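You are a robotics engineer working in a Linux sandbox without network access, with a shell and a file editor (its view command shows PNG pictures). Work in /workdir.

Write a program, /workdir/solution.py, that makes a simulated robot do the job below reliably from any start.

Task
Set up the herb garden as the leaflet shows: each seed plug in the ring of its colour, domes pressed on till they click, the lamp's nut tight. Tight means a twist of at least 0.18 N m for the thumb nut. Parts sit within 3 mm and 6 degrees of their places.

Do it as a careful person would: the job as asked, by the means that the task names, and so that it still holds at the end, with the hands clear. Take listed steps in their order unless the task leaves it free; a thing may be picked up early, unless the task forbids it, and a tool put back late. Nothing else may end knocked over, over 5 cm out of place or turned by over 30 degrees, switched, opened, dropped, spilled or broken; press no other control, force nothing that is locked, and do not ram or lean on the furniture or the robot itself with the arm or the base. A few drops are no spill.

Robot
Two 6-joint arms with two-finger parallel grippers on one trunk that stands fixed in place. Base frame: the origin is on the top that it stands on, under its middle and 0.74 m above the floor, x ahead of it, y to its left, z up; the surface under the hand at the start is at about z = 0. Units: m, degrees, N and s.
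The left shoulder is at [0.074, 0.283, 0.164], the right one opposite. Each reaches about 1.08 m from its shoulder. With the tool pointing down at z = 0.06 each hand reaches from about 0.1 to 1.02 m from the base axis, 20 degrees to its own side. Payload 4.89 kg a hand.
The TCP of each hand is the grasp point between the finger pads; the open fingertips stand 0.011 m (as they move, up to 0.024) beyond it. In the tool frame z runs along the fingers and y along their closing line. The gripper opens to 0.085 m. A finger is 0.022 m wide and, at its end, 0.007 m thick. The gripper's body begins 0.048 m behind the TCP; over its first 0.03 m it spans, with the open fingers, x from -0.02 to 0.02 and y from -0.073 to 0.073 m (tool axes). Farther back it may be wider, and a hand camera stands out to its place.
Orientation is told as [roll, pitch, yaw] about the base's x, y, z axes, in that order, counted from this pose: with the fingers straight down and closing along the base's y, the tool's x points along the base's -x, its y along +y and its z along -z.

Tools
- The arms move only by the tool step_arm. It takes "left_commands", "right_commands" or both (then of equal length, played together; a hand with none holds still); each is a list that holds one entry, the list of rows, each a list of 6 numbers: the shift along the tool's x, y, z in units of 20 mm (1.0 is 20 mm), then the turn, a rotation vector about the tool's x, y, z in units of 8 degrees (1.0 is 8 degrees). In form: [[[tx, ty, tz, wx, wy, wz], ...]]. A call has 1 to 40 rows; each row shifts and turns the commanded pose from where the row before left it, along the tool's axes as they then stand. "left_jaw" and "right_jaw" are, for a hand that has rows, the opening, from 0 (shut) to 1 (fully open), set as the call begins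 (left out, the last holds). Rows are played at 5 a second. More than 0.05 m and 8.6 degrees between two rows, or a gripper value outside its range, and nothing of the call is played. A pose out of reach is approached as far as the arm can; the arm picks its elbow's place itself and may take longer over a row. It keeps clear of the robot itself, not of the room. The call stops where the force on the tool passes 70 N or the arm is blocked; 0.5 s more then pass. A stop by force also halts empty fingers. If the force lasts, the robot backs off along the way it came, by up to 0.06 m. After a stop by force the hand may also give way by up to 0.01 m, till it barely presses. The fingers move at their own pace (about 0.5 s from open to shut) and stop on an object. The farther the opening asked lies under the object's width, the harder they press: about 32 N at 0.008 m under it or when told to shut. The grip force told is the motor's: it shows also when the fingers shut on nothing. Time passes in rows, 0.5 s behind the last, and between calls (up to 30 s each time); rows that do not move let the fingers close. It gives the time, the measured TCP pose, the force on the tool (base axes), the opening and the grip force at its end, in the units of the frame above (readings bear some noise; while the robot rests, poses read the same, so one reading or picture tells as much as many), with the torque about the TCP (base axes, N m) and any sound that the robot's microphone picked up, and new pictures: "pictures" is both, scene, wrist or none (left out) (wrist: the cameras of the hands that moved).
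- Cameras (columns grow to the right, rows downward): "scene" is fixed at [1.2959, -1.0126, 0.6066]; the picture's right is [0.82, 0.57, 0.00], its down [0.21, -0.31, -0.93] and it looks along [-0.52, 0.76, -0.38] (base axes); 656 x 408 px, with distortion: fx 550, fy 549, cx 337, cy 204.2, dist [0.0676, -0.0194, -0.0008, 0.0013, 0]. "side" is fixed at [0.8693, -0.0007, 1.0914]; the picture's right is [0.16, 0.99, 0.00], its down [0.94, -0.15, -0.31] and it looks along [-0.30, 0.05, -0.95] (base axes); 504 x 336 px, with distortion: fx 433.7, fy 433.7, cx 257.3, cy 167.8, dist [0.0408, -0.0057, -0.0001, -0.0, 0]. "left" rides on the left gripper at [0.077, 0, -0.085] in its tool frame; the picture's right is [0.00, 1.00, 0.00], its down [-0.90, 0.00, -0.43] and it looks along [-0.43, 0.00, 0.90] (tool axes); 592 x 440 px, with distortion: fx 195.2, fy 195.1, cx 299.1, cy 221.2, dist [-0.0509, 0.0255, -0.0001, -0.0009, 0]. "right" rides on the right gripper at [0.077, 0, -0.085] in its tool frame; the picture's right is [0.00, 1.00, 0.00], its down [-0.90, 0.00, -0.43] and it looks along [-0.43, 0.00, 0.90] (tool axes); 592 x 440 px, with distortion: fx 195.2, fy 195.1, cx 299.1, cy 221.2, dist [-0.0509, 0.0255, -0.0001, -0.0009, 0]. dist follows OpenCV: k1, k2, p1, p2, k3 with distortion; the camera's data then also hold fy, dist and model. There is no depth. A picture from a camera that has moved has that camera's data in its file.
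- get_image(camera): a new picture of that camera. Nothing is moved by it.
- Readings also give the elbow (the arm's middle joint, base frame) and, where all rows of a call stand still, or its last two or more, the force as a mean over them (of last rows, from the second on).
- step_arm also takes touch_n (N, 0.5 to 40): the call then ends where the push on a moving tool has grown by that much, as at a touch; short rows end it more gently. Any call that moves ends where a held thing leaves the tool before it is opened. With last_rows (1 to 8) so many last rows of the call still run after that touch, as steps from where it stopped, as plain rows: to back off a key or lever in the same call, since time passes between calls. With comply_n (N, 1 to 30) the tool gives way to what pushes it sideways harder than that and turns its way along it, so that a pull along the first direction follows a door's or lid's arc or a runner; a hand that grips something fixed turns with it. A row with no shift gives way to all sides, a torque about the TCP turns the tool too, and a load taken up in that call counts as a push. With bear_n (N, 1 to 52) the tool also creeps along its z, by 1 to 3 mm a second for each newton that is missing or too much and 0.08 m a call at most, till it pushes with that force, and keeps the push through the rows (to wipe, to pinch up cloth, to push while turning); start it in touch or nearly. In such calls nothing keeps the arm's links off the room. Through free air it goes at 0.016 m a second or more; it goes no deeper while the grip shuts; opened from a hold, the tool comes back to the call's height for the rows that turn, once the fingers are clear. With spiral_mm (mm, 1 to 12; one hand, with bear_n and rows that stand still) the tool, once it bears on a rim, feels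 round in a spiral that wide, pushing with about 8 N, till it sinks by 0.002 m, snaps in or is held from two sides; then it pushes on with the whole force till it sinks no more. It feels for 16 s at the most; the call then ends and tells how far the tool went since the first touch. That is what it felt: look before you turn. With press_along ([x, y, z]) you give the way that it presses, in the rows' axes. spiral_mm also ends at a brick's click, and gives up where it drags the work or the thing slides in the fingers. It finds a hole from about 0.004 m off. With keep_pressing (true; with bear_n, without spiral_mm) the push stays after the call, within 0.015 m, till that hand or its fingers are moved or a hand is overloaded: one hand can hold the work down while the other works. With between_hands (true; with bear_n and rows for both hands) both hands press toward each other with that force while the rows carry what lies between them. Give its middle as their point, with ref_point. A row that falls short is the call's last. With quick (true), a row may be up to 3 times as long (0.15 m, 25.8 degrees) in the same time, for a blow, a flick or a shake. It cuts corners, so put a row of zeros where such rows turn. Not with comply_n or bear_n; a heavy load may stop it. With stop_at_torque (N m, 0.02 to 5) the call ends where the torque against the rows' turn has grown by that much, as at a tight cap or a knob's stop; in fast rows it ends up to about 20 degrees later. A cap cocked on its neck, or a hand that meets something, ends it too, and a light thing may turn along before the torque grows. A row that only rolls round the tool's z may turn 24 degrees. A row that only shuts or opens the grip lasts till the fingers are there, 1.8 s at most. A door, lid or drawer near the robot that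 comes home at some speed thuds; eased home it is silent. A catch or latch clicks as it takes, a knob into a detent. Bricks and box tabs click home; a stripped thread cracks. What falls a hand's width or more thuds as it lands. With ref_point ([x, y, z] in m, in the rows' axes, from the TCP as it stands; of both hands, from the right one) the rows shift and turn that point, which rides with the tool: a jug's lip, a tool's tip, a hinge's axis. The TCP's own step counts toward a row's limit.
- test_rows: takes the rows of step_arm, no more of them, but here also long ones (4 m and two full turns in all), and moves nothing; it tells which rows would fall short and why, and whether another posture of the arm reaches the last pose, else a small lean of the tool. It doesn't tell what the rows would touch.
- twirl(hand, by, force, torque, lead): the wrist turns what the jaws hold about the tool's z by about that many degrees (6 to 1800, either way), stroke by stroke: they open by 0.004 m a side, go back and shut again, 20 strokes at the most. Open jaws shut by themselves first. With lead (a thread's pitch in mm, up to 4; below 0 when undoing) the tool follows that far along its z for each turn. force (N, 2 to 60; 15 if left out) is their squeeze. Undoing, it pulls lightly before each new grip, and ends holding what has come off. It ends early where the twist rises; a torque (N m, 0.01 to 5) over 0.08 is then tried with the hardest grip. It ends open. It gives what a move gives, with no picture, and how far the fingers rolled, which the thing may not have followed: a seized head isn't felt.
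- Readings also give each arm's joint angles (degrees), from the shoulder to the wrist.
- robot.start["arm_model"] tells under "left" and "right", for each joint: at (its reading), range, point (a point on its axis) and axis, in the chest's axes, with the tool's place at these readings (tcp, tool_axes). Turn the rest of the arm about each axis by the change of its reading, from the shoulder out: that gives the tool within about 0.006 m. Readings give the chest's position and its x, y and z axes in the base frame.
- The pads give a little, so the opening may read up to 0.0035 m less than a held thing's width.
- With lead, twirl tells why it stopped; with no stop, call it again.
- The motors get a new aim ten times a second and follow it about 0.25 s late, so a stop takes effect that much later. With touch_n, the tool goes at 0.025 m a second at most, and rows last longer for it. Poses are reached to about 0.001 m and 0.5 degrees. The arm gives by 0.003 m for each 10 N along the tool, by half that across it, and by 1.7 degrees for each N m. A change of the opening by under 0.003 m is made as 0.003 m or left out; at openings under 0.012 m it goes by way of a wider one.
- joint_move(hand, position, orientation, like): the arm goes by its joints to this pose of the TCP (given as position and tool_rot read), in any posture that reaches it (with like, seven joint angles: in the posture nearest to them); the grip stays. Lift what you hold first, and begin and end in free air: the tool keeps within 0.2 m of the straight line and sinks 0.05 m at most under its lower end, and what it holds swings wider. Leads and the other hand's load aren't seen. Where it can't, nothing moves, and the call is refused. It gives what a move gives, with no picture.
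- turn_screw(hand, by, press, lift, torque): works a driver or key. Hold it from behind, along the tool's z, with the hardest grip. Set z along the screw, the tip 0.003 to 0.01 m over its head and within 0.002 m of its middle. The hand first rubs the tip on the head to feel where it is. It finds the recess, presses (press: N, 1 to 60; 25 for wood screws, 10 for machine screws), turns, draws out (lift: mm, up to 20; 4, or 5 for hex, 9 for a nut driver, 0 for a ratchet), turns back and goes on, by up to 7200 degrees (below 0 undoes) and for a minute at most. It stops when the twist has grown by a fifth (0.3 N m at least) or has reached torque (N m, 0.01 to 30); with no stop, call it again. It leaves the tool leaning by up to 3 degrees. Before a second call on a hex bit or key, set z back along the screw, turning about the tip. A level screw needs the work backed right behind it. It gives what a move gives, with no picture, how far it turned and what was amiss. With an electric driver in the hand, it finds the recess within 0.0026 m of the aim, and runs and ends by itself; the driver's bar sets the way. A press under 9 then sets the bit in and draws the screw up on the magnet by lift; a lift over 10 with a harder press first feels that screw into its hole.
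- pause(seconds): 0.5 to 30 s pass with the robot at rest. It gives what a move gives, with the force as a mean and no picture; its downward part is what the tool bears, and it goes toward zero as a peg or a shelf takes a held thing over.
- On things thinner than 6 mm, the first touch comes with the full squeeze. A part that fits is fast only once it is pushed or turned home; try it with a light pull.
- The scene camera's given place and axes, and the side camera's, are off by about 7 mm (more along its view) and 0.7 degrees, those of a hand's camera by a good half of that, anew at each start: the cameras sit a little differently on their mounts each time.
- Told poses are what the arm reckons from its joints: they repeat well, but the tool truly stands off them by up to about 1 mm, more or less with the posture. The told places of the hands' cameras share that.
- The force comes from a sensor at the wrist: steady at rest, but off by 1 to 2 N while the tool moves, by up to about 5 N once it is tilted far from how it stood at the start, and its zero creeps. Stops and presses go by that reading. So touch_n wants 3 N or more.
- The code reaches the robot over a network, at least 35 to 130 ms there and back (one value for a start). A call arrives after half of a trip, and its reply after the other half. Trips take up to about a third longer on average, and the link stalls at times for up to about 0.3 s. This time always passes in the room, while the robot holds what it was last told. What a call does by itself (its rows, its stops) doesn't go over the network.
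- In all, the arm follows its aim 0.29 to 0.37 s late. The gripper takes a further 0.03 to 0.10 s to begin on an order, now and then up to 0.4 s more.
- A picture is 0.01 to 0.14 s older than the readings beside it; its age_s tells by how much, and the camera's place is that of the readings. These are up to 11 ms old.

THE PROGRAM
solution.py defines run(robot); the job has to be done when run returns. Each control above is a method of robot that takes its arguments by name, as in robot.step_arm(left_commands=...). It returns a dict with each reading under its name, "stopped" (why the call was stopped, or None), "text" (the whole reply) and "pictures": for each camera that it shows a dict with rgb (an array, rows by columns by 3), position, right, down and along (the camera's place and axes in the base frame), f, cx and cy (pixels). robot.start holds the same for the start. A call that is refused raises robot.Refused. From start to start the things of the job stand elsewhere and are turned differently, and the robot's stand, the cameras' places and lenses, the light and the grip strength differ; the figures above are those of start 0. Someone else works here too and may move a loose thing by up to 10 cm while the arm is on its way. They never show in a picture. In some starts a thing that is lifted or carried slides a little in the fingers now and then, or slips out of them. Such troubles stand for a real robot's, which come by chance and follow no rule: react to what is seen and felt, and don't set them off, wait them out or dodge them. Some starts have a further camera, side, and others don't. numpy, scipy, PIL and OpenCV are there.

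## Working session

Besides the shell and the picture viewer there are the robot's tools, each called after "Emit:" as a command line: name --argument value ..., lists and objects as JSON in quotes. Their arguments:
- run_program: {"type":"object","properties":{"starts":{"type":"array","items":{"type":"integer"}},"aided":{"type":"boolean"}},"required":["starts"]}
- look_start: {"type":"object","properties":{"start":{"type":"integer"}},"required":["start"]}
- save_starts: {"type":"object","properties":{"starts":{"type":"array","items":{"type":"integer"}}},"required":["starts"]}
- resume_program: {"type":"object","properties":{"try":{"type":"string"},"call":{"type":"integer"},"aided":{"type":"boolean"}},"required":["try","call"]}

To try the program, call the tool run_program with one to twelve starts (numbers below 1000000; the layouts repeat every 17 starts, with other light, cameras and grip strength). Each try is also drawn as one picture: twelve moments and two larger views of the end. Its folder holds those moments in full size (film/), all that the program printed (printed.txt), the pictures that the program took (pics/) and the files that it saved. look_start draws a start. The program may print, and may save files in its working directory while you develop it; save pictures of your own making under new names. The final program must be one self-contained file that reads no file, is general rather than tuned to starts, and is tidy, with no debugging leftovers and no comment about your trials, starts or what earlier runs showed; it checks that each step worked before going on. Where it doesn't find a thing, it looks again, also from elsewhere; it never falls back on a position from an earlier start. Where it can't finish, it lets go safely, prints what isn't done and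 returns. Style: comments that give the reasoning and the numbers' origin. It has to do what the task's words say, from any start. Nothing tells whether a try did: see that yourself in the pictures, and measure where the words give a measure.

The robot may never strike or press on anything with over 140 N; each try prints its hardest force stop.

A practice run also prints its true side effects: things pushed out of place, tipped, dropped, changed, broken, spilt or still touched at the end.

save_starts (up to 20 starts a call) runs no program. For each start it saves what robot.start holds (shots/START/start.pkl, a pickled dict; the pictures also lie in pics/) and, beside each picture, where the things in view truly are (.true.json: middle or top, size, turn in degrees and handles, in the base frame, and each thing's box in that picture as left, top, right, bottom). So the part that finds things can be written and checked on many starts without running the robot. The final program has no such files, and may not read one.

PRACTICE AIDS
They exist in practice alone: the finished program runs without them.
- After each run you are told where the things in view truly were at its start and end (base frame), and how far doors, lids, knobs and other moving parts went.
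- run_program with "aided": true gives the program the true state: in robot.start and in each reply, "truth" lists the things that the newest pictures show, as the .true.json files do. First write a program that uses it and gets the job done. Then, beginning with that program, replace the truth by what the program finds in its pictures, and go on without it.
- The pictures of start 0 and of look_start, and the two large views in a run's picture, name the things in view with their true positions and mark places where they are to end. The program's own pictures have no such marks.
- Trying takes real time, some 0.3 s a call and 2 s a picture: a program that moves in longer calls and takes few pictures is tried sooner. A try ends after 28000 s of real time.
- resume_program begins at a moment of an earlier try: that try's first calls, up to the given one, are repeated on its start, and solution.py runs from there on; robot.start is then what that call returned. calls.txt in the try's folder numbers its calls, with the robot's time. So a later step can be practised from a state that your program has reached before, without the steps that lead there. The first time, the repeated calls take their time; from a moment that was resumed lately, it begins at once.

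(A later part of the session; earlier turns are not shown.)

```bash
cd /workdir; cat src/3_arm.py src/4_plan.py
```

```text
# -------------------------------------------------------------------- arms

class Mishap(Exception):
    """Something did not go as it should; the step may be tried again."""


DOWN = frame(axes=np.diag([-1.0, 1.0, -1.0]))   # the tool at orientation [0, 0, 0]
JOINTS = [0, 1, 3, 4, 5, 6]                     # the third of the seven told angles is no joint
CAMERA_OFFSET = 0.077                           # along the tool's x


def pointing_down(place, yaw=0.0):
    return frame(place) @ turn(Z, yaw) @ DOWN


def line(start, goal, roll=0.0, pace=0.028):
    """Poses for rows along a straight line, eased at both ends.

    `roll` is the part of the turn that the last joint makes, which decides the
    way round. Easing peaks at 1.5 times the mean, and a row may hold 0.05 m and 8.6 degrees.
    """
    rest = turn_of(relative(start, goal @ turn(Z, -roll)))
    shift = goal[:3, 3] - start[:3, 3]
    count = int(max(np.linalg.norm(shift) / pace, np.linalg.norm(rest + roll * Z) / 5.4)) + 2
    evenly = np.arange(1, count + 1) / count
    return [shifted(start @ turn(rest, share) @ turn(Z, share * roll), share * shift)
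            for share in evenly ** 2 * (3 - 2 * evenly)]


class Arm:
    """One arm: its readings, its kinematics, what it holds, and its plain moves."""

    def __init__(self, robot, side):
        start, model = robot.start, robot.start["arm_model"][side]
        chest = frame(start["chest position"], np.transpose(start["chest axes"]))
        self.robot, self.side = robot, side
        self.zero, self.limits = np.array(model["at"])[JOINTS], np.array(model["range"])[JOINTS]
        self.pivots = carry(chest, np.array(model["point"])[JOINTS])
        self.axes = np.array(model["axis"])[JOINTS] @ chest[:3, :3].T
        self.home = chest @ frame(model["tcp"], np.transpose(model["tool_axes"]))
        self.roll_sign = np.sign(self.axes[5] @ self.home[:3, 2])
        self.outward = np.sign(self.pivots[0, 1]) * Y
        self.load = None        # the thing in the fingers
        self.grasp = None       # its pose in the tool's frame
        self.asked = 0.085      # the opening that the jaws were last told
        self.clicked = False
        self.read(start)
        self.parking = self.tool
        self.camera = Camera(start["pictures"][side], self.tool)

    def read(self, reply):
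        roll_pitch_yaw = Rotation.from_euler("xyz", reply[f"{self.side}_tool_rot"], degrees=True)
        self.tool = frame(reply[f"{self.side}_position"], roll_pitch_yaw.as_matrix()) @ DOWN
        self.aim = self.tool
        self.opening = reply[f"{self.side}_width"]
        self.force = np.array(reply[f"{self.side}_ft_force"])
        self.stopped = reply.get("stopped")
        self.clicked |= any(line.startswith("heard") and ("snap" in line or "click" in line)
                            for line in reply.get("text", "").splitlines())
        if self.load:
            self.load.pose = self.tool @ self.grasp

    def forward(self, joints):
        """The tool's pose at these joint angles, and each joint's pivot and axis."""
        motion, pivots, axes = np.eye(4), [], []
        for pivot, axis, change in zip(self.pivots, self.axes, np.radians(joints - self.zero)):
            pivots.append(carry(motion, pivot))
            axes.append(motion[:3, :3] @ axis)
            motion = motion @ twist(np.r_[0, 0, 0, axis * change], pivot)
        return motion @ self.home, np.array(pivots), np.array(axes)

    def solve(self, tool):
        """The joint angles for this pose in the arm's usual posture, or None if it has none."""
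        joints, change = self.zero.copy(), relative(self.home, tool)
        joints[5] += self.roll_sign * np.degrees(np.arctan2(change[1, 0] - change[0, 1],
                                                            change[0, 0] + change[1, 1]))
        for _ in range(20):
            reached, pivots, axes = self.forward(joints)
            error = np.r_[tool[:3, 3] - reached[:3, 3],
                          np.radians(turn_of(tool @ np.linalg.inv(reached)))]
            if abs(error).max() < 1e-4:
                joints[5] = (joints[5] + 180) % 360 - 180
                inside = (joints > self.limits[:, 0] + 3) & (joints < self.limits[:, 1] - 3)
                return joints if inside.all() else None
            rates = np.c_[np.cross(axes, reached[:3, 3] - pivots), axes].T
            step = np.linalg.solve(rates.T @ rates + 1e-4 * np.eye(6), rates.T @ error)
            joints += np.degrees(step / max(1, abs(step).max() / 0.5))
        return None

    def skeleton(self, joints):
        """The arm as a chain of balls, from the shoulder to the gripper's body: centres and radii.

        The upper arm stands beside the base, on its inner side, and the housing
        of the shoulder farther still: it swings forward when the arm swings out.
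        """
        tool, pivots, axes = self.forward(joints)
        elbow = pivots[2] + axes[1] * ((pivots[1] - pivots[2]) @ axes[1])
        housing = pivots[1] + 0.05 * unit(pivots[1] - pivots[0])
        corners = [housing, pivots[1], elbow, *pivots[2:], carry(tool, -0.15 * Z)]
        links = [np.linspace(a, b, 2 + int(np.linalg.norm(b - a) / 0.02))
                 for a, b in itertools.pairwise(corners)]
        centres = np.vstack(links)
        return centres, np.where(np.arange(len(centres)) < len(links[0]), 0.07, 0.052)

    def play(self, poses, opening=None, **options):
        """One call of step_arm through these poses. Raises if the load is gone afterwards."""
        steps = [relative(a, b) for a, b in itertools.pairwise([self.aim, *poses])]
        rows = [np.r_[step[:3, 3] / 0.02, turn_of(step) / 8].tolist() for step in steps]
        options[f"{self.side}_commands"] = [rows]
        if opening is not None:
            self.asked = float(np.clip(opening, 0, 0.085))
            options[f"{self.side}_jaw"] = self.asked / 0.085
        self.read(self.robot.step_arm(**options))
        if not self.stopped:
            # Rows go on from the last aim, which the arm reaches in steps of 1 mm and 0.5 degrees.
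            off = relative(self.tool, poses[-1])
            self.aim = self.tool @ twist(np.r_[off[:3, 3].clip(-0.55 * MM, 0.55 * MM),
                                               np.radians(turn_of(off).clip(-0.3, 0.3))], np.zeros(3))
        if self.load and self.empty:
            raise Mishap(f"the {self.load.kind.name} is not in the fingers")

    @property
    def empty(self):
        return self.opening < self.asked + 2 * MM

    def wait(self, rows=2, **options):
        self.play([self.aim] * rows, **options)

    def follow(self, poses, opening=None):
        """Go through these poses in free air."""
        for first in range(0, len(poses), 40):
            self.play(poses[first:first + 40], opening)
            if self.stopped and "left the tool" in self.stopped:
                # Only a jolt, since play() found the load still there: go on from here.
                rest = poses[first:]
                distances = [np.linalg.norm(relative(self.tool, pose) - np.eye(4)) for pose in rest]
                nearest = int(np.argmin(distances))
                return self.follow(line(self.tool, rest[nearest]) + rest[nearest + 1:], opening)
            if self.stopped:
                raise Mishap(f"the {self.side} arm was stopped: {self.stopped}")

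    def settle(self, goal):
        """Go a short way to this pose, and again if a push before has left the aim elsewhere."""
        for _ in range(3):
            off = relative(self.aim, goal)
            if abs(off[:3, 3]).max() < 0.15 * MM and abs(turn_of(off)).max() < 0.1:
                return
            self.follow(line(self.aim, goal, pace=0.012) + [goal])

    def rise(self, height):
        self.follow(line(self.aim, shifted(self.aim, height * Z), pace=0.02))

    def lower(self, depth):
        """Go straight down till something is touched; rows of 2.5 mm end it gently."""
        count = min(40, int(depth / 0.0025) + 1)
        self.play([shifted(self.aim, -Z * depth * (row + 1) / count) for row in range(count)],
                  touch_n=4)

    def sink(self, depth, force):
        """Go down till the load rests on something; False if nothing bears it within that depth."""
        lowest = self.tool[2, 3] - depth
        while self.tool[2, 3] > lowest + MM:
            self.lower(self.aim[2, 3] - lowest)
            if not self.stopped:
                break
            # A scrape along a guide ends the feeling move too, but gives way to a steady push.
            touched = self.tool[2, 3]
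            self.press(force)
            if touched - self.tool[2, 3] < 1.2 * MM:
                return True
        return False

    def press(self, force):
        self.wait(3, bear_n=force, press_along=(-Z @ self.tool[:3, :3]).tolist())

    def let_go(self, opening):
        self.load = None
        self.wait(3, opening=opening)

    def look(self):
        picture = self.robot.get_image(camera=self.side)["pictures"][self.side]
        return View(picture, self.camera, self.tool, self.opening)


# ---------------------------------------------------------------- planning

TRAY = 5 * MM       # the floor of the trays, over the table
SPARE = 13 * MM     # the jaws open this much wider than a part


@dataclass
class Grasp:
    arm: Arm
    hold: np.ndarray    # the tool's pose in the part's frame
    width: float


def holds(part):
    """The ways to take this part as it lies: the tool's pose in its frame, and the width."""
    kind = part.kind
    for lean, (way, width) in itertools.product(kind.leans, kind.closings):
        axes = np.c_[np.cross(way, -Z), way, -Z] @ turn(Y, lean)[:3, :3]
        # A leaning fingertip, 22 mm wide, reaches lowest with its corner.
        slant = np.radians(abs(lean))
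        beyond = MM * (kind.reach - 11 * np.sin(slant)) / np.cos(slant) - fingertip(width * MM)
        tool = part.pose @ frame(MM * np.array(kind.grip) + beyond * axes[:, 2], axes)
        short = min(part.foot, TRAY) + 1.5 * MM - hand(tool, width * MM).foot
        if angle(tool[:3, 2], -Z) < 66 and abs(tool[2, 1]) < 0.12 and short < 10 * MM:
            yield relative(part.pose, shifted(tool, max(short, 0) * Z)), width * MM


class Room:
    """What stands in one arm's way: these things, and the other arm where it parks."""

    def __init__(self, arm, other, things):
        self.arm, self.costs = arm, {}
        self.things = [*things, hand(other.parking, 0.085)]
        points = np.vstack([thing.points for thing in self.things])
        centres, radii = other.skeleton(other.solve(other.parking))
        self.centres, self.radii = np.vstack([points, centres]), np.r_[np.zeros(len(points)), radii]

    def for_links(self, joints):
        """How much room the arm's links have; none if the arm can't get there."""
        if joints is None:
            return -np.inf
        centres, radii = self.arm.skeleton(joints)
        return (cdist(centres, self.centres) - radii[:, None] - self.radii).min()

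    def cost(self, tool, opening):
        """How little this pose of the hand is to be liked; infinite if it can't be had.

        One unit is 30 degrees of lean, or a thing 7 mm from the hand.
        """
        key = (*(tool.ravel() * 2000).round(), opening)
        if key not in self.costs:
            self.costs[key] = np.inf
            joints, above = self.arm.solve(tool), self.arm.solve(shifted(tool, 0.07 * Z))
            if (links := min(self.for_links(joints), self.for_links(above))) > 5 * MM:
                gaps = np.array([gap(hand(tool, opening), thing, 0.015) for thing in self.things])
                if (gaps > 1.5 * MM).all():
                    self.costs[key] = (angle(tool[:3, 2], -Z) / 30 + abs(joints[5]) / 400
                                       + 2 * ramp(gaps, 0.015, 0).sum() + 3 * ramp(links, 0.03, 0))
        return self.costs[key]

    def best_seat(self, kind, hold, seat, opening, coming_from):
        """Of the turns about z in which the part fits its seat, the best: (cost, turn)."""
        wrist, options = self.arm.solve(coming_from)[5], [(np.inf, 0)]
        for spin in kind.spins:
            tool = shifted(seat, kind.play * MM * Z) @ turn(Z, spin) @ hold
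            cost = self.cost(tool, opening)
            if np.isfinite(cost):
                # From the tank's back the camera sees socket and stud; from the front it doesn't.
                blind = 0 if kind.round else 1 - tool[:3, 0] @ seat[:3, 1]
                options.append((cost + blind + abs(self.arm.solve(tool)[5] - wrist) / 400, spin))
        return min(options)

    def best_grasp(self, part, seat):
        """The best way for this arm to take the part so that it can also set it: (cost, grasp)."""
        options = [(self.cost(part.pose @ hold, width + SPARE), hold, width)
                   for hold, width in holds(part)]
        least, best = np.inf, None
        for cost, hold, width in sorted(options, key=lambda option: option[0]):
            if cost >= least:
                break
            cost += self.best_seat(part.kind, hold, seat, width + SPARE, part.pose @ hold)[0]
            if cost < least:
                least, best = cost, Grasp(self.arm, hold, width)
        # Other things being equal, the part goes to the arm on its side.
        return least + 4 * abs(part.middle[1] - self.arm.pivots[0, 1]), best

    def is_free(self, tool, opening, links=0.012):
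        """Whether the arm can pass through this pose with room to spare.

        Hand and load stay above 9 cm, which clears any part that stands where none is known.
        """
        arm, joints = self.arm, self.arm.solve(tool)
        movers = [hand(tool, opening)] + ([Thing(arm.load.kind, tool @ arm.grasp)] if arm.load else [])
        return (min(mover.foot for mover in movers) > 0.09 and self.for_links(joints) > links
                and all(gap(a, b) > 0.016 for a in movers for b in self.things))

    def near(self, tool, opening):
        """The free pose nearest to this one: higher, or where the arm swings or stretches less."""
        back = unit((self.arm.pivots[0] - tool[:3, 3]) * (1, 1, 0))
        ways = itertools.product(np.arange(0, 0.35, 0.015), np.arange(0, 0.26, 0.025),
                                 (-self.arm.outward, back))
        for up, aside, way in sorted(ways, key=lambda way: way[0] + 1.5 * way[1]):
            pose = shifted(tool, up * Z + aside * way)
            if self.is_free(pose, opening):
                return pose
        raise Mishap(f"the {self.arm.side} arm can't get there")

    def route(self, goal, opening):
        """Rows to the goal: up, across at the lowest height that is free, and down."""
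        arm = self.arm
        # Where an end of the way is tight for the links, the way need not be wider.
        links = min(0.012, *(self.for_links(joints) - 0.002 for pose in (arm.tool, goal)
                             if (joints := arm.solve(pose)) is not None), 1)
        for height in max(arm.tool[2, 3], goal[2, 3]) + np.arange(0, 0.4, 0.015):
            start, end = (shifted(pose, (height - pose[2, 3]) * Z) for pose in (arm.tool, goal))
            first, last = arm.solve(start), arm.solve(end)
            if first is None or last is None:
                continue
            across = line(start, end, arm.roll_sign * (last[5] - first[5]))
            if all(self.is_free(pose, opening, links) for pose in (end, start, *across)):
                up = line(arm.tool, start) if height > arm.tool[2, 3] else []
                return up + across + (line(end, goal) if height > goal[2, 3] else []) + [goal]
        raise Mishap(f"the {arm.side} arm finds no free way")
```

```bash
cd /workdir; cat src/5_task.py; cat dev/tail.py
```

```text
# -------------------------------------------------------------------- task

# Places for the TCP from which the table before the robot is searched: first the
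# two sides of the tank, where the parts are laid out, then all that is in reach.
SPOTS = [(0.52, -0.34), (0.54, -0.45), (0.52, 0.18), (0.54, 0.29),
         (0.45, 0.23), (0.62, 0.25), (0.62, -0.4), (0.45, -0.38)]
MORE_SPOTS = [(x, y) for x in (0.4, 0.55, 0.7) for y in np.arange(-0.6, 0.61, 0.15)]

# Where a part lands on a rim, it is tried again this far aside (mm): the fits leave 0.8 mm.
ASIDE = [(0, 0), (0, 0), (0, 1.3), (0, -1.3), (1.3, 0), (-1.3, 0), (0, 2.6), (0, -2.6)]

NEEDED_TWIST = 0.18     # N m, from the task

# The sheet is taken by its faces, 2 cm under the middle of its top edge.
LEAFLET_HOLD = frame(MM * np.array([0, 138, 246])) @ turn(X, -30) @ DOWN


def camera_over(tool):
    """The tool set back so that the camera looks down on the place where the fingers were."""
    if tool[2, 0] < -0.2:       # leaning with the camera lowermost, it can't look straight down
        return tool
    return shifted(tool, -CAMERA_OFFSET * tool[:3, 0] * (1, 1, 0))


class Gardener:
    """Knows where everything is, and does the leaflet's steps."""

    def __init__(self, robot):
        self.robot = robot
        self.right, self.left = Arm(robot, "right"), Arm(robot, "left")
        self.fixed = []     # the leaflet, which is to be kept clear of
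        self.loose = []     # the parts that lie about or are in a hand
        self.built = {}     # the tank and what is on it, by the names in STEPS
        self.leaflet_home = None    # where the leaflet stood, while it is set aside
        self.last_seen = None       # where the part in hand, or the last one, was seen
        self.taken_from = None

    def others(self, *these):
        return [thing for thing in (*self.fixed, *self.loose, *self.built.values())
                if thing not in these]

    def partner(self, arm):
        return self.left if arm is self.right else self.right

    def arm_for(self, place):
        return self.left if place[1] > 0.02 else self.right

    def room(self, arm, *without):
        return Room(arm, self.partner(arm), self.others(arm.load, *without))

    # ---- getting about

    def park(self, arm):
        if np.linalg.norm(arm.tool - arm.parking) > 0.05:
            arm.follow(self.room(arm).route(arm.parking, arm.opening))

    def choose_parking(self):
        """Drawn back, over the garden's height and as far to its own side as the leaflet allows."""
        for arm in (self.right, self.left):
            wanted = pointing_down((0.35, 0, 0.38) + 0.45 * arm.outward)
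            arm.parking = self.room(arm).near(wanted, 0.085)

    def travel(self, arm, goal, opening=None):
        self.park(self.partner(arm))
        arm.follow(self.room(arm).route(goal, opening or arm.opening), opening)

    def look_from(self, arm, tool, opening=None):
        """A picture from this pose, or from as near it as is free."""
        self.travel(arm, self.room(arm).near(tool, opening or arm.opening), opening)
        return arm.look()

    # ---- the leaflet

    def find_leaflet(self):
        """It stands between robot and parts, where the upper arms could lean on it."""
        # High and near, the upper arm stands steep. The picture's long side runs toward the robot.
        for arm, y, yaw in ((self.right, -0.18, 90), (self.left, 0.15, -90), (self.right, 0, 90)):
            view = self.look_from(arm, pointing_down((0.4, y, 0.42), yaw))
            for leaflet in search(LEAFLET, view, [], 0, least=0.6)[:1]:
                self.fixed = [Thing(LEAFLET, upright(leaflet.pose, 0))]
                fit(self.fixed, [view], [], spread(10, 0, 0, 2))
                self.choose_parking()
                return

    def better_place_for_leaflet(self):
        """A pose in which it leaves the shoulders more room over the parts, if they have too little."""
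        leaflet, tank = self.fixed[0], self.built["tank"]
        reaches = [(self.arm_for(part.middle), part.middle) for part in self.loose]
        reaches += itertools.product((self.right, self.left), tank.points[::20])
        postures = [(arm, arm.solve(pointing_down((*place[:2], height))))
                    for arm, place in reaches for height in (place[2] + 0.03, 0.2)]
        balls = [arm.skeleton(joints) for arm, joints in postures if joints is not None]
        centres, radii = (np.concatenate(column) for column in zip(*balls))
        low = (centres[:, 0] < 0.4) & (centres[:, 2] < 0.4)

        def room_left(thing):
            return (cdist(centres[low], thing.points).min(1) - radii[low]).min()

        places = [Thing(LEAFLET, frame((x, y, 0)) @ turn(Z, 90))
                  for x in np.arange(0.25, 0.35, 0.008) for y in np.arange(-0.03, 0.04, 0.01)]
        # The trays' rims stand up to 35 mm beyond the parts in them.
        best = max((place for place in places
                    if all(gap(place, thing, 0.05) > 0.045 for thing in self.others(leaflet))),
                   key=room_left, default=leaflet)
        return best.pose if room_left(leaflet) < min(0.02, room_left(best) - 0.008) else None

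    def shift_leaflet(self, goal):
        """Take the leaflet by its top edge and set it down at this pose."""
        arm, leaflet = self.right, self.fixed[0]
        self.fixed.append(Thing(LEAFLET, goal))
        self.choose_parking()
        self.fixed.pop()
        hold, back = leaflet.pose @ LEAFLET_HOLD, frame(-0.075 * Z)
        self.travel(arm, hold @ back, 0.05)
        arm.play(line(arm.aim, hold, pace=0.005), touch_n=4)
        if arm.stopped:
            raise Mishap("the fingers met something on the way to the leaflet")
        arm.wait(4, opening=0)
        arm.rise(0.006)
        arm.rise(0.014)
        arm.look()
        arm.follow(line(arm.aim, shifted(goal @ LEAFLET_HOLD, 0.02 * Z), pace=0.012))
        arm.follow(line(arm.aim, goal @ LEAFLET_HOLD, pace=0.004))
        leaflet.pose = goal
        arm.let_go(0.05)
        arm.follow(line(arm.aim, arm.aim @ back))
        self.find_leaflet()
        print("leaflet off by", np.round(relative(goal, self.fixed[0].pose)[:3, 3] * 1000), np.round(turn_of(relative(goal, self.fixed[0].pose)), 1))

    # ---- finding things

    def calibrate(self, arm):
        """Find how the camera sits, from four views of the tank, which stands level on the table.

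        Half a turn of the wrist tells the camera's place, near and far views
        its tilt, and the shifts along the tank its turn.
        """
        tank, views = self.built["tank"], []
        arm.camera.mount = arm.camera.told
        for yaw, along, height in ((80, 0.05, 0.27), (70, -0.04, 0.13),
                                   (-100, 0.04, 0.13), (-90, -0.05, 0.27)):
            place = carry(tank.pose, (along, 0, height))
            views.append(self.look_from(arm, pointing_down(place, yaw)))
            if fit([tank], views, self.others(tank), spread(15, 0, 0, 3), (12, 7, 4, 2, 2),
                   camera=arm.camera) < 0.45:
                raise Mishap("the tank is not where it was seen")

    def find_tank(self):
        for spot in sorted(MORE_SPOTS, key=lambda spot: np.hypot(spot[0] - 0.56, spot[1])):
            try:
                self.built.clear()
                view = self.look_from(self.arm_for(spot), pointing_down((*spot, 0.3), 80))
                for tank in search(TANK, view, self.others(), 0)[:1]:
                    self.built["tank"] = Thing(TANK, upright(tank.pose, 0))
                    self.calibrate(self.right)
                    self.calibrate(self.left)
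                    return
            except Mishap as trouble:
                print(f"Looking again: {trouble}.")
        raise Mishap("the tank was not found")

    def missing(self):
        return [kind for kind, count in KIT.items()
                if sum(thing.kind is kind for thing in self.others()) < count]

    def forget_moved(self, view):
        """Strike off the loose parts that this view should show and doesn't; return them."""
        gone = [thing for thing in self.loose if in_plain_sight(thing, view, self.others(thing))
                and fit([replace(thing)], [view], self.others(thing), spread(3, 2, 1, 3)) < 0.45]
        self.loose = [thing for thing in self.loose if thing not in gone]
        return gone

    def take_stock(self, views):
        """Add the missing parts that the last view shows and an earlier one bears out."""
        self.forget_moved(views[-1])
        for kind in self.missing() if len(views) > 1 else ():
            others, borne_out = self.others(), []
            for thing in search(kind, views[-1], others, TRAY):
                earlier = [view for view in views[:-1] if in_plain_sight(thing, view, others)]
                if earlier:
                    sure = fit([thing], [*earlier[-2:], views[-1]], others, spread(5, 5, 1, 3))
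                    # Parts mostly lie as they were laid out, which decides where looks don't.
                    usual = abs(thing.tilt - kind.rests[0][1]) < 20
                    borne_out += [(sure + 0.12 * usual, thing)] if sure > 0.6 else []
            for _, thing in sorted(borne_out, key=lambda pair: -pair[0]):
                if kind in self.missing() and all(gap(thing, other) > -4 * MM
                                                  for other in self.others()):
                    self.loose.append(thing)

    def survey(self, spots, done):
        """Look down from one spot after another till done() holds."""
        views = []
        for spot in spots:
            if done():
                return
            try:
                views.append(self.look_from(self.arm_for(spot), pointing_down((*spot, 0.24)), 0.085))
                self.take_stock(views)
            except Mishap as trouble:
                print(f"Looking from elsewhere: {trouble}.")

    def look_around(self, place):
        """Search for what is missing round this place: things are moved by 10 cm at most."""
        spots = [place[:2] + (0.04 + x, y) for x, y in ((0, -0.04), (0, 0.04), (-0.08, 0.1),
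                                                        (-0.08, -0.1), (0.08, -0.1), (0.08, 0.1))]
        self.survey(spots, lambda: not self.missing())

    def find(self, kind):
        """The loose parts of this kind; the whole table is searched if none is known."""
        def known():
            return [thing for thing in self.loose if thing.kind is kind]

        near = self.right.tool[:2, 3] if self.last_seen is None else self.last_seen[:2]
        self.survey(sorted(MORE_SPOTS, key=lambda spot: np.linalg.norm(spot - near)), known)
        if not known():
            raise Mishap(f"no {kind.name} was found")
        return known()

    def follow_garden(self, view):
        """Fit the tank, with all that is on it, to this view; False if it isn't there."""
        garden = list(self.built.values())
        trial = [replace(thing) for thing in garden]
        if fit(trial, [view], self.others(*garden), spread(3, 0, 0, 1)) < 0.4:
            return False
        for thing, fitted in zip(garden, trial):
            thing.pose = fitted.pose
        return True

    def find_garden(self, arm):
        """Find the tank again from above, within 12 cm and 30 degrees; tell if it was moved."""
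        garden = list(self.built.values())
        middle = garden[0].middle
        for yaw in (0, 80, -80):
            view = self.look_from(arm, camera_over(pointing_down((*middle[:2], 0.3), yaw)))
            turns = [twist(np.r_[0, 0, 0, np.radians(spin) * Z], middle) for spin in range(-30, 31, 6)]
            guesses = [[Thing(thing.kind, motion @ thing.pose) for thing in garden] for motion in turns]
            matches = Plan(view, garden[0].top, []).match(guesses, 0.12)
            (_, shift), guess = max(zip(matches, guesses), key=lambda pair: pair[0][0])
            for thing in guess:
                thing.pose = shifted(thing.pose, shift)
            if fit(guess, [view], self.others(*garden), spread(15, 0, 0, 6), (10, 6, 4, 2, 2)) > 0.5:
                moved = abs(guess[0].points - garden[0].points).max() > 3 * MM
                for thing, fitted in zip(garden, guess):
                    thing.pose = fitted.pose
                return moved
        raise Mishap("the tank is not to be seen")

    # ---- handling parts

    def seat(self, support, offset, views=()):
        """The pose of a part in its seat; with views, the support is measured in them first."""
        measured = replace(support)
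        if views:
            fit([measured], views, self.others(support), spread(2, 0, support.kind.wobble, 1), (3, 2, 2))
        place = carry(measured.pose, MM * np.array(offset))
        return frame(place) @ turn(Z, heading(self.built["tank"].pose))

    def measure(self, part, views):
        """Fit a loose part to close views. Standing on table or tray, its height is known."""
        sure = fit([part], views, self.others(part), spread(3, 3, 1.5, 2))
        floor = TRAY if part.foot > TRAY / 2 else 0
        if part.tilt < 5 and len(views) > 1 and abs(part.foot - floor) < 3 * MM:
            part.pose = upright(part.pose, floor)
            sure = fit([part], views, self.others(part), spread(3, 0, 0, 2), (4, 2, 2))
        return sure

    def pick(self, kind, seat):
        """Take up a part of this kind in a way in which it can be set into the seat."""
        options = [(*self.room(arm, part).best_grasp(part, seat), part)
                   for part in self.find(kind) for arm in (self.right, self.left)]
        cost, grasp, part = min(options, key=lambda option: option[0])
        if np.isinf(cost):
            raise Mishap(f"the {kind.name} can't be taken as it lies")
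        arm, opening, views = grasp.arm, grasp.width + SPARE, []
        self.last_seen = part.middle

        def over(clearance):
            tool = part.pose @ grasp.hold
            return shifted(tool, (part.top + clearance - hand(tool, opening).foot) * Z)

        # One picture from over the part and one from the last moment, since it may get moved.
        for close in (False, True):
            if close:
                self.travel(arm, over(8 * MM))
                views.append(arm.look())
            else:
                views.append(self.look_from(arm, camera_over(over(0.06)), opening))
            for moved in self.forget_moved(views[-1]):
                self.look_around(moved.middle)
                raise Mishap(f"the {moved.kind.name} was not where it had been seen")
            if self.measure(part, views) < 0.3:
                self.loose.remove(part)
                self.look_around(part.middle)
                raise Mishap(f"the {kind.name} does not look as it should")

        arm.settle(over(8 * MM))
        height = (part.pose @ grasp.hold)[2, 3]
        arm.lower(arm.aim[2, 3] - height)
        if arm.tool[2, 3] > height + 3 * MM:
            raise Mishap(f"the fingers met something on the way to the {kind.name}")
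        arm.wait(4, opening=grasp.width - kind.squeeze * MM)
        if arm.empty or abs(arm.opening - grasp.width) > 4 * MM:
            raise Mishap(f"the fingers did not close on the {kind.name}")
        # The pads have drawn the part to their middle and turned it flat to them.
        held = relative(arm.tool, part.pose)
        grip = carry(held, MM * np.array(kind.grip))
        way = held[:3, :3] @ grasp.hold[:3, 1]
        arm.load, arm.grasp = part, twist(np.r_[-grip[1] * Y, np.cross(way, Y)], grip) @ held
        self.taken_from = part.pose
        return arm

    def measure_load(self, arm, view):
        """See how the part sits in the fingers: it may have slid down or swung between the pads."""
        part = arm.load
        about = arm.tool @ frame(carry(arm.grasp, MM * np.array(part.kind.grip)))

        def trial(slide, swing):
            motion = twist(np.r_[0, 0, slide * MM, 0, np.radians(swing), 0], about[:3, 3], about[:3, :3])
            guess = Thing(part.kind, motion @ part.pose)
            doubt = np.r_[MM * np.array([0.5, 0.3, 0.8]), np.radians([0.4, 0.8, 0.4])]
            sure = fit([guess], [view], self.others(part), doubt, (3, 2, 2), about)
            # It takes clear evidence that the part has moved, and the more the farther.
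            return sure - 0.08 * bool(slide or swing) - 0.005 * (slide + abs(swing)), guess.pose

        trials = [trial(0, 0)]
        if trials[0][0] < 0.85:
            trials += [trial(slide, swing) for slide in (0, 3, 6, 9) for swing in range(-12, 13, 2)
                       if slide or swing]
        part.pose = max(trials, key=lambda pair: pair[0])[1]
        arm.grasp = relative(arm.tool, part.pose)

    def place(self, arm, support, offset):
        """Set the held part into its seat and return that; the part stays in the fingers."""
        part, kind = arm.load, arm.load.kind
        asides, views, confirmed = list(ASIDE), [], False

        def over(height, aside=(0, 0)):
            place = frame(MM * np.array([*aside, kind.entry + height]))
            return seat @ place @ turn(Z, spin) @ np.linalg.inv(arm.grasp)

        for _ in range(len(ASIDE) + 8):
            # As in picking, one picture is from over the seat and one from the last moment.
            if views:
                self.travel(arm, over(6))
                views[1:] = [arm.look()]
            else:
                seat = self.seat(support, offset)
                cost, spin = self.room(arm).best_seat(kind, np.linalg.inv(arm.grasp), seat,
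                                                      arm.opening + SPARE, arm.tool)
                if np.isinf(cost):
                    raise Mishap(f"the {kind.name} can't be set as it is held")
                views = [self.look_from(arm, camera_over(over(25)))]
            self.measure_load(arm, views[-1])
            if not self.follow_garden(views[-1]) and not confirmed:
                confirmed, views = not self.find_garden(arm), []
                continue
            seat = self.seat(support, offset, views)
            if len(views) == 1:
                continue
            arm.settle(over(6, asides.pop(0)))
            # 6 N stays under the 7 N that move the tank, and is enough to slip off a bevel.
            borne = arm.sink(MM * (kind.entry + 11), 6)
            if borne and part.pose[2, 3] < seat[2, 3] + kind.play * MM:
                return seat @ turn(Z, spin)
            arm.rise(over(6)[2, 3] - arm.aim[2, 3])
            if not asides:
                break
        raise Mishap(f"the {kind.name} does not go in")

    def click(self, arm):
        """Press harder and harder till the dome clicks, which takes 5 to 45 N."""
        for force in (12, 22, 32, 42, 52):
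            if not arm.clicked:
                arm.press(force)
        return arm.clicked

    def press_dome(self, arm, dome):
        if self.click(arm):
            return
        # It has slid in the fingers: press on its top with the fingertips shut instead.
        arm.let_go(arm.opening + SPARE)
        arm.rise(0.04)
        arm.wait(4, opening=0)
        arm.lower(0.04)
        if not self.click(arm):
            raise Mishap("the dome did not click")

    def tighten(self, arm):
        """Run the nut down its six turns of 1 mm, to a twist well over the one asked for."""
        arm.load = None
        for _ in range(5):
            arm.read(self.robot.twirl(hand=arm.side, by=1800, force=15, lead=1.0,
                                      torque=1.4 * NEEDED_TWIST))
            if arm.stopped:
                break
        if "twist" not in (arm.stopped or ""):
            raise Mishap("the nut did not come tight")

    def sits(self, arm, part):
        """Whether the pictures show this part in its seat; if so, it gets the measured pose."""
        tool = pointing_down((*part.middle[:2], part.top + 0.05), heading(arm.tool @ DOWN))
        for pose in (tool, camera_over(tool)):
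            view, seen = self.look_from(arm, pose), replace(part)
            sure = fit([seen], [view], self.others(part), spread(1.5, 1, part.kind.wobble, 1))
            if sure > 0.4 and np.linalg.norm(seen.pose[:3, 3] - part.pose[:3, 3]) < 3 * MM:
                part.pose = seen.pose
                return True
        return False

    def free_hands(self):
        """After a mishap: set down what is held where it came from, open, and look for what fell."""
        for arm in (self.right, self.left):
            part = arm.load
            if part and not arm.empty:
                tool = self.taken_from @ np.linalg.inv(arm.grasp)
                self.travel(arm, self.room(arm).near(tool, arm.opening))
                arm.follow(line(arm.aim, shifted(tool, 0.015 * Z)))
                arm.lower(0.025)
                arm.let_go(arm.opening + SPARE)
            elif part:
                arm.let_go(0.085)
                self.loose.remove(part)
                self.last_seen = part.middle
                self.look_around(part.middle)

    def mount(self, name, kind, support, offset):
        arm = self.pick(kind, self.seat(support, offset))
        part, arm.clicked = arm.load, False
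        seat = self.place(arm, support, offset)
        if kind is DOME:
            self.press_dome(arm, part)
        if kind is NUT:
            self.tighten(arm)
        else:
            arm.let_go(arm.opening + SPARE)
        part.pose = seat
        if not self.sits(arm, part):
            self.loose.remove(part)
            raise Mishap(f"the {name} is not to be seen in its seat")
        self.loose.remove(part)
        self.built[name] = part

    def build(self):
        self.find_leaflet()
        self.find_tank()
        self.find_leaflet()     # now with a calibrated camera
        self.survey(SPOTS, lambda: not self.missing())
        print("missing", [kind.name for kind in self.missing()])
        if self.fixed and (place := self.better_place_for_leaflet()) is not None:
            self.leaflet_home = self.fixed[0].pose
            self.shift_leaflet(place)
        for name, kind, support, offset in STEPS:
            for _ in range(TRIES):
                try:
                    self.mount(name, kind, self.built[support], offset)
                    print(f"Done: {name}.")
                    break
                except Mishap as trouble:
                    print(f"The {name} has to be tried again: {trouble}.")
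                    self.free_hands()
            else:
                raise Mishap(f"the {name} could not be fitted")


TRIES = 6


def run(robot):
    gardener = Gardener(robot)
    try:
        gardener.build()
    except (Mishap, robot.Refused) as trouble:
        left = [name for name, *_ in STEPS if name not in gardener.built]
        print(f"Stopped: {trouble}. Not done: {', '.join(left)}.")
    if gardener.leaflet_home is not None:
        gardener.shift_leaflet(gardener.leaflet_home)
    for arm in (gardener.right, gardener.left):
        gardener.park(arm)


# ---- development only: record the replies
import pickle as _pickle, traceback as _traceback, time as _time
_run = run


class _Recorder:
    def __init__(self, robot):
        self._robot, self.start, self.Refused, self.log = robot, robot.start, robot.Refused, []

    def __getattr__(self, name):
        def call(**arguments):
            cpu = _time.process_time()
            try:
                reply = getattr(self._robot, name)(**arguments)
            except self.Refused as refusal:
                self.log.append((name, arguments, {"refused": str(refusal)}, cpu))
                raise
            kept = dict(reply)
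            kept["pictures"] = {c: {k: v for k, v in p.items() if k != "rgb"}
                                for c, p in (reply.get("pictures") or {}).items()}
            self.log.append((name, arguments, kept, cpu))
            extra = [l for l in reply["text"].split("\n") if l.startswith("heard") or "leant" in l]
            if extra:
                print("   #", len(self.log), extra)
            return reply
        return call


def run(robot):
    recorder = _Recorder(robot)
    began = _time.time()
    try:
        _run(recorder)
    except Exception:
        print(_traceback.format_exc())
    finally:
        print("calls", len(recorder.log), "cpu %.0f wall %.0f" % (_time.process_time(), _time.time() - began))
        _pickle.dump((dict(robot.start), recorder.log), open("record.pkl", "wb"))
```

```bash
cd /workdir; ls runs; ls runs/012_start13 runs/012_start13/pics | head -80; cat runs/012_start13/printed.txt; cat dev/lg.py dev/rp.py dev/p5.py dev/p1.py; ls shots
```

```text
002_start0
003_start0
004_start0
005_start0
006_start0
007_start0
008_start0
009_start0
009_start12
009_start3
010_start1
010_start10
010_start11
010_start12
010_start2
010_start3
010_start4
010_start5
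010_start6
010_start7
010_start8
010_start9
011_start1
011_start2
011_start4
011_start6
012_start12
012_start13
012_start3
runs/012_start13:
calls.txt
film
film.png
pics
printed.txt
record.pkl
solution.py

runs/012_start13/pics:
000_left.json
000_left.png
000_right.json
000_right.png
000_scene.json
000_scene.png
000_side.json
000_side.png
003_right.json
003_right.png
007_left.json
007_left.png
010_left.json
010_left.png
012_left.json
012_left.png
015_left.json
015_left.png
017_left.json
017_left.png
020_left.json
020_left.png
022_left.json
022_left.png
025_left.json
025_left.png
028_left.json
028_left.png
Looking again: the left arm finds no free way.
Looking again: the left arm finds no free way.
Looking again: the left arm finds no free way.
Looking again: the left arm finds no free way.
Looking again: the left arm finds no free way.
Looking again: the left arm finds no free way.
Looking again: the left arm finds no free way.
Looking again: the left arm finds no free way.
Looking again: the left arm finds no free way.
Looking again: the left arm finds no free way.
Looking again: the left arm finds no free way.
Looking again: the left arm finds no free way.
Looking again: the right arm can't get there.
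Looking again: the left arm finds no free way.
Looking again: the left arm finds no free way.
Looking again: the right arm can't get there.
Looking again: the left arm finds no free way.
Looking again: the right arm can't get there.
Looking again: the left arm finds no free way.
Looking again: the left arm finds no free way.
Stopped: the tank was not found. Not done: .
Traceback (most recent call last):
  File "solution.py", line 1555, in run
    _run(recorder)
    ~~~~^^^^^^^^^^
  File "solution.py", line 1520, in run
    gardener.park(arm)
    ~~~~~~~~~~~~~^^^^^
  File "solution.py", line 1097, in park
    arm.follow(self.room(arm).route(arm.parking, arm.opening))
               ~~~~~~~~~~~~~~~~~~~~^^^^^^^^^^^^^^^^^^^^^^^^^^
  File "solution.py", line 1040, in route
    raise Mishap(f"the {arm.side} arm finds no free way")
<run_path>.Mishap: the left arm finds no free way

calls 21 cpu 14 wall 73
"""print the raw log of a run: lg.py RUN from to"""
import sys,pickle,numpy as np
def brief(n,nm,args,r):
    if 'refused' in r: return '#%d %s REFUSED %s'%(n,nm,r['refused'])
    if nm=='get_image': return '#%d img %s'%(n,args['camera'])
    h='left' if 'left_commands' in args or args.get('hand')=='left' else 'right'
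    return '#%d t%.0f %s%s r%d %s p%s %s F%s w%.1f g%.0f %s %s'%(n,r['t'],'' if nm=='step_arm' else nm+' ',h[0],len(args.get(h+'_commands',[[]])[0]),' '.join('%s=%s'%(k.replace(h+'_',''),round(v,3) if isinstance(v,float) else v) for k,v in args.items() if 'commands' not in k and k not in('press_along','hand')),np.round(np.array(r[h+'_position'])*1000,1).tolist(),r[h+'_tool_rot'],r[h+'_ft_force'],r[h+'_width']*1000,r[h+'_finger_force'],(r['stopped'] or '')[:60],[l for l in r['text'].split('\n') if l.startswith(('heard','fingers rolled')) or 'leant' in l] or '')
if __name__=='__main__':
    st,log=pickle.load(open('/workdir/runs/%s/record.pkl'%sys.argv[1],'rb'))
    for i in range(int(sys.argv[2]),min(int(sys.argv[3]),len(log))+1): print(brief(i,*log[i-1][:3]).replace(', ',','))
"""Replay a recorded try offline.  python3 rp.py RUN [-v] ; module use: replay(RUN, hook)"""
from t0 import *
import os, traceback
names={'herb tank':TANK,'planting deck':DECK,'lamp post':POST,'grow lamp':LAMP,'net basket':BASKET,'basil seed plug':PLUGS['green'],'chive seed plug':PLUGS['purple'],'catnip seed plug':PLUGS['orange'],'clear dome':DOME,'thumb nut':NUT,'herb garden leaflet':LEAFLET}
class End(BaseException): pass
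class Replay:
    class Refused(Exception): pass
    def __init__(s,run,upto=None):
        s.dir='/workdir/runs/'+run; s.start,s.log=pickle.load(open(s.dir+'/record.pkl','rb')); s.n=0; s.upto=upto or len(s.log); s.truth=s.start.get('truth',[]); s.verbose=False
        files=[f for f in sorted(glob.glob(s.dir+'/pics/*.png'),key=lambda f:int(os.path.basename(f).split('_')[0])) if not os.path.basename(f).startswith('000')]; s.files=dict(zip([i+1 for i,l in enumerate(s.log) if l[2].get('pictures')],files))
    def __getattr__(s,name):
        def call(**a):
            if s.n>=s.upto: raise End('end of record')
            if name=='get_image':
                while s.log[s.n][0]!='get_image' and s.n<s.upto-1: s.n+=1; s.catch_up()
            elif s.log[s.n][0]=='get_image' and s.n: # an extra move that the record lacks
                k=s.n
                while s.log[k][0]=='get_image': k-=1
                return s.log[k][2]
            nm,args,r,_=s.log[s.n]; s.n+=1
            if 'refused' in r: raise s.Refused(r['refused'])
            r=dict(r); r['pictures']={c:dict(p,rgb=cv2.imread(s.files[s.n])[:,:,::-1].copy()) for c,p in r['pictures'].items()}
            if r.get('truth'): s.truth=r['truth']
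            if s.verbose and nm!='get_image': print('   ',brief(s.n,nm,args,r))
            return r
        return call
    def catch_up(s):
        r=s.log[s.n-1][2]
        for a in s.arms:
            if a.side+'_position' in r: a.read(r)
def brief(n,nm,args,r):
    h='left' if 'left_commands' in args or args.get('hand')=='left' else 'right'
    return '#%d t=%.0f %s %s rows %d %s -> p %s rot %s F %s w %.1f g %.0f %s %s'%(n,r['t'],nm[:5],h[0],len(args.get(h+'_commands',[[]])[0]),{k:(round(v,3) if isinstance(v,float) else v) for k,v in args.items() if 'commands' not in k and k!='press_along'},np.round(np.array(r[h+'_position'])*1000,1).tolist(),r[h+'_tool_rot'],r[h+'_ft_force'],r[h+'_width']*1000,r[h+'_finger_force'],(r['stopped'] or '')[:75],[l for l in r['text'].split('\n') if l.startswith(('heard','fingers rolled')) or 'leant' in l] or '')
def vs_truth(t,truth):
    c=[x for x in truth if names.get(x['name']) is t.kind]
    if not c: return ''
    lo,hi=t.points.min(0),t.points.max(0); x=min(c,key=lambda x:np.linalg.norm(np.array(x['centre'])-t.middle))
    return ' err %s true yaw %.0f tilt %s'%(np.round((t.middle-x['centre'])*1000,1).tolist(),x['yaw'],x.get('tilt',''))
FITS=[]
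def replay(run,upto=None,verbose=True,quiet_search=True):
    R=Replay(run,upto); R.verbose=verbose; fit0,search0,look0,init0=S.fit,S.search,S.Arm.look,S.Arm.__init__; depth=[0]; R.arms=[]; R.views={}
    def fit(things,views,others,doubt,*a,**k):
        before=[replace(t) for t in things]; sure=fit0(things,views,others,doubt,*a,**k)
        if not depth[0]:
            who=sys._getframe(1).f_code.co_name
            FITS.append(dict(who=who,n=R.n,before=before,after=[replace(t) for t in things],views=list(views),others=[replace(t) for t in others],doubt=doubt,a=a,k=k,sure=sure,truth=R.truth))
            if verbose and (who!='forget_moved' or sure<.55): print('  fit[%d] %s v%s %.2f %s moved %s%s%s'%(len(FITS)-1,who,[v.n for v in views],sure,desc(things[0]),np.round((things[0].middle-before[0].middle)*1000,1).tolist(),vs_truth(things[0],R.truth),' mount %s'%mdesc(k['camera']) if k.get('camera') else ''))
        return sure
    def search(kind,view,*a,**k):
        depth[0]+=1; res=search0(kind,view,*a,**k); depth[0]-=1
        if verbose and res: print('  search v%d'%view.n,[desc(t) for t in res[:4]])
        return res
    def look(self): v=look0(self); v.n=R.n; R.views[R.n]=v; return v
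    def init(self,*a): init0(self,*a); R.arms.append(self)
    S.fit,S.search,S.Arm.look,S.Arm.__init__=fit,search,look,init
    g0=S.Gardener.__init__
    def ginit(self,r): g0(self,r); R.g=self
    S.Gardener.__init__=ginit
    try: S.run(R)
    except End as e: print(e)
    except Exception: traceback.print_exc()
    S.fit,S.search,S.Arm.look,S.Arm.__init__,S.Gardener.__init__=fit0,search0,look0,init0,g0
    return R
def show(ids,scale=2,crop=True,path='../tmp/a.png',width=1800):
    sheet([overlay(v,FITS[i]['after'],FITS[i]['others'],scale=scale,crop=crop,text='%d v%d %.2f'%(i,v.n,FITS[i]['sure'])) for i in ids for v in FITS[i]['views']],path,width)
if __name__=='__main__':
    R=replay(sys.argv[1],int(sys.argv[2]) if len(sys.argv)>2 and sys.argv[2]!='0' else None)
    if len(sys.argv)>3: show(list(map(int,sys.argv[3].split(','))),scale=float(sys.argv[4]) if len(sys.argv)>4 else 2,crop=len(sys.argv)<=5)
from p1 import *
def trays(s):
    return [Thing(TR,frame((*t['centre'][:2],0))@turn(Z,t['yaw'])) for t in json.load(open(f'/workdir/shots/{s}/pics/000_side.true.json'))['things'] if 'tray' in t['name']]
TR=Kind('tray',None,[Solid(block((-145,145),(-145,145),(0,16)))])
for s in range(17):
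    robot=types.SimpleNamespace(start=pickle.load(open(f'../shots/{s}/start.pkl','rb'))); g=Gardener(robot); W=world(s); L=W[-1]; tank=[t for t in W if t.kind is TANK][0]
    groups={'Rpick':[], 'Lpick':[], 'Rseat':[], 'Lseat':[]}
    for t in W[:-1]:
        if t.kind is TANK: continue
        arm=g.left if t.middle[1]>0 else g.right
        for z in (t.top-.01,.2): groups[arm.side[0].upper()+'pick'].append((arm,pointing_down((*carry(t.pose,np.array(t.kind.grip)*MM)[:2],z))))
    for x in(-.08,.08):
        for z in (.13,.21):
            for arm in (g.left,g.right): groups[arm.side[0].upper()+'seat'].append((arm,pointing_down(carry(tank.pose,(x,0,z)))))
    groups['Lseat'].append((g.left,pointing_down(carry(tank.pose,(0,.066,.32)))))
    B={}
    for k,v in groups.items():
        sk=[a.skeleton(j) for a,p in v if (j:=a.solve(p)) is not None]; c=np.vstack([x[0] for x in sk]); r=np.concatenate([x[1] for x in sk]); m=(c[:,0]<.42)&(c[:,2]<.4); B[k]=(c[m],r[m])
    def clear(pose): P=carry(pose,LEAFLET.points); return [int(((cdist(c,P).min(1)-r).min())*1000) for c,r in B.values()]
    obst=trays(s)+[tank]
    def room(pose): return int(min(gap(Thing(LEAFLET,pose),o,.2) for o in obst)*1000)
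    def parts(pose): return int(min(gap(Thing(LEAFLET,pose),o,.2) for o in W[:-1])*1000)
    front=carry(L.pose,np.array([[-.21,0,0],[.21,0,0]]))[:,0]
    best=[]
    for xmax in (front.mean(),front.max()):
        C=[frame((xmax,y,0))@turn(Z,90) for y in np.arange(-.08,.081,.01)]
        p=max(C,key=lambda p:min(clear(p))); best.append('(%.3f %.2f) %s room %d parts %d'%(p[0,3],p[1,3],clear(p),room(p),parts(p)))
    print(s,'now (%.3f %.3f %d)'%(*L.pose[:2,3],heading(L.pose)),clear(L.pose),'room',room(L.pose),'parts',parts(L.pose),'|',' | '.join(best))
from t0 import *
names={'herb tank':TANK,'planting deck':DECK,'lamp post':POST,'grow lamp':LAMP,'net basket':BASKET,'basil seed plug':PLUGS['green'],'chive seed plug':PLUGS['purple'],'catnip seed plug':PLUGS['orange'],'clear dome':DOME,'thumb nut':NUT}
leaf=pickle.load(open('../tmp/leaf3.pkl','rb'))
def world(s):
    T=[]
    for t in json.load(open(f'/workdir/shots/{s}/pics/000_side.true.json'))['things']:
        k=names.get(t['name'])
        if not k: continue
        th=Thing(k,turn(Z,t['yaw']) if k is not POST else turn(Z,t["yaw"]+(90 if abs(np.sin(np.radians(t["yaw"])))>.7 else 0))@turn(X,90))
        if k is POST and th.pose[1,2]<0: th.pose=turn(Z,180)@th.pose
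        th.pose[:3,3]=np.r_[np.array(t['centre'][:2])-th.middle[:2],t['foot_top_z'][0]-th.foot]; T.append(th)
    x,y,a=leaf[s]; T.append(Thing(LEAFLET,frame((x,y,0))@turn(Z,a)@frame((0,-.0965,0))))
    return T
if __name__=='__main__':
  for s in map(int,sys.argv[1].split(',')):
    robot=types.SimpleNamespace(start=pickle.load(open(f'../shots/{s}/start.pkl','rb')))
    g=Gardener(robot); W=world(s); g.fixed=[W[-1]]; g.built={'tank':[t for t in W if t.kind is TANK][0]}; g.loose=[t for t in W[:-1] if t.kind is not TANK]
    t0=time.time(); g.choose_parking(); out=['park %s'%[a.parking[:3,3].round(2).tolist() for a in(g.right,g.left)]]
    for name,kind,sup,off in STEPS:
        seat=g.seat(g.built[sup],off)
        P=[t for t in g.loose if t.kind is kind]
        if not P: out.append(name+' MISSING'); g.built[name]=Thing(kind,seat); continue
        cost,gr,part=min([(*g.room(arm,p).best_grasp(p,seat),p) for p in P for arm in(g.right,g.left)],key=lambda o:o[0])
        if gr is None: out.append(name+' NONE')
        else:
            room=g.room(gr.arm,part); tool=part.pose@gr.hold; c2,spin=room.best_seat(kind,gr.hold,seat,gr.width+SPARE,tool); t2=seat@turn(Z,spin)@gr.hold; j1,j2=gr.arm.solve(tool),gr.arm.solve(t2)
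            out.append('%s:%s c%.1f tilt%d j6 %d>%d L%d/%d'%(name[-5:],gr.arm.side[0],cost,angle(tool[:3,2],-Z),j1[5],j2[5],room.for_links(j1)*1000,room.for_links(j2)*1000)+('' if kind.round else ' cam%d'%angle(t2[:3,0]*(1,1,0),seat[:3,1])))
        part.pose=seat; g.loose.remove(part); g.built[name]=part
    print(s,'tank yaw %d'%heading(g.built['tank'].pose),'%.1fs'%(time.time()-t0),' | '.join(out))
0
1
10
11
12
13
14
15
16
2
3
4
5
6
7
8
9
```

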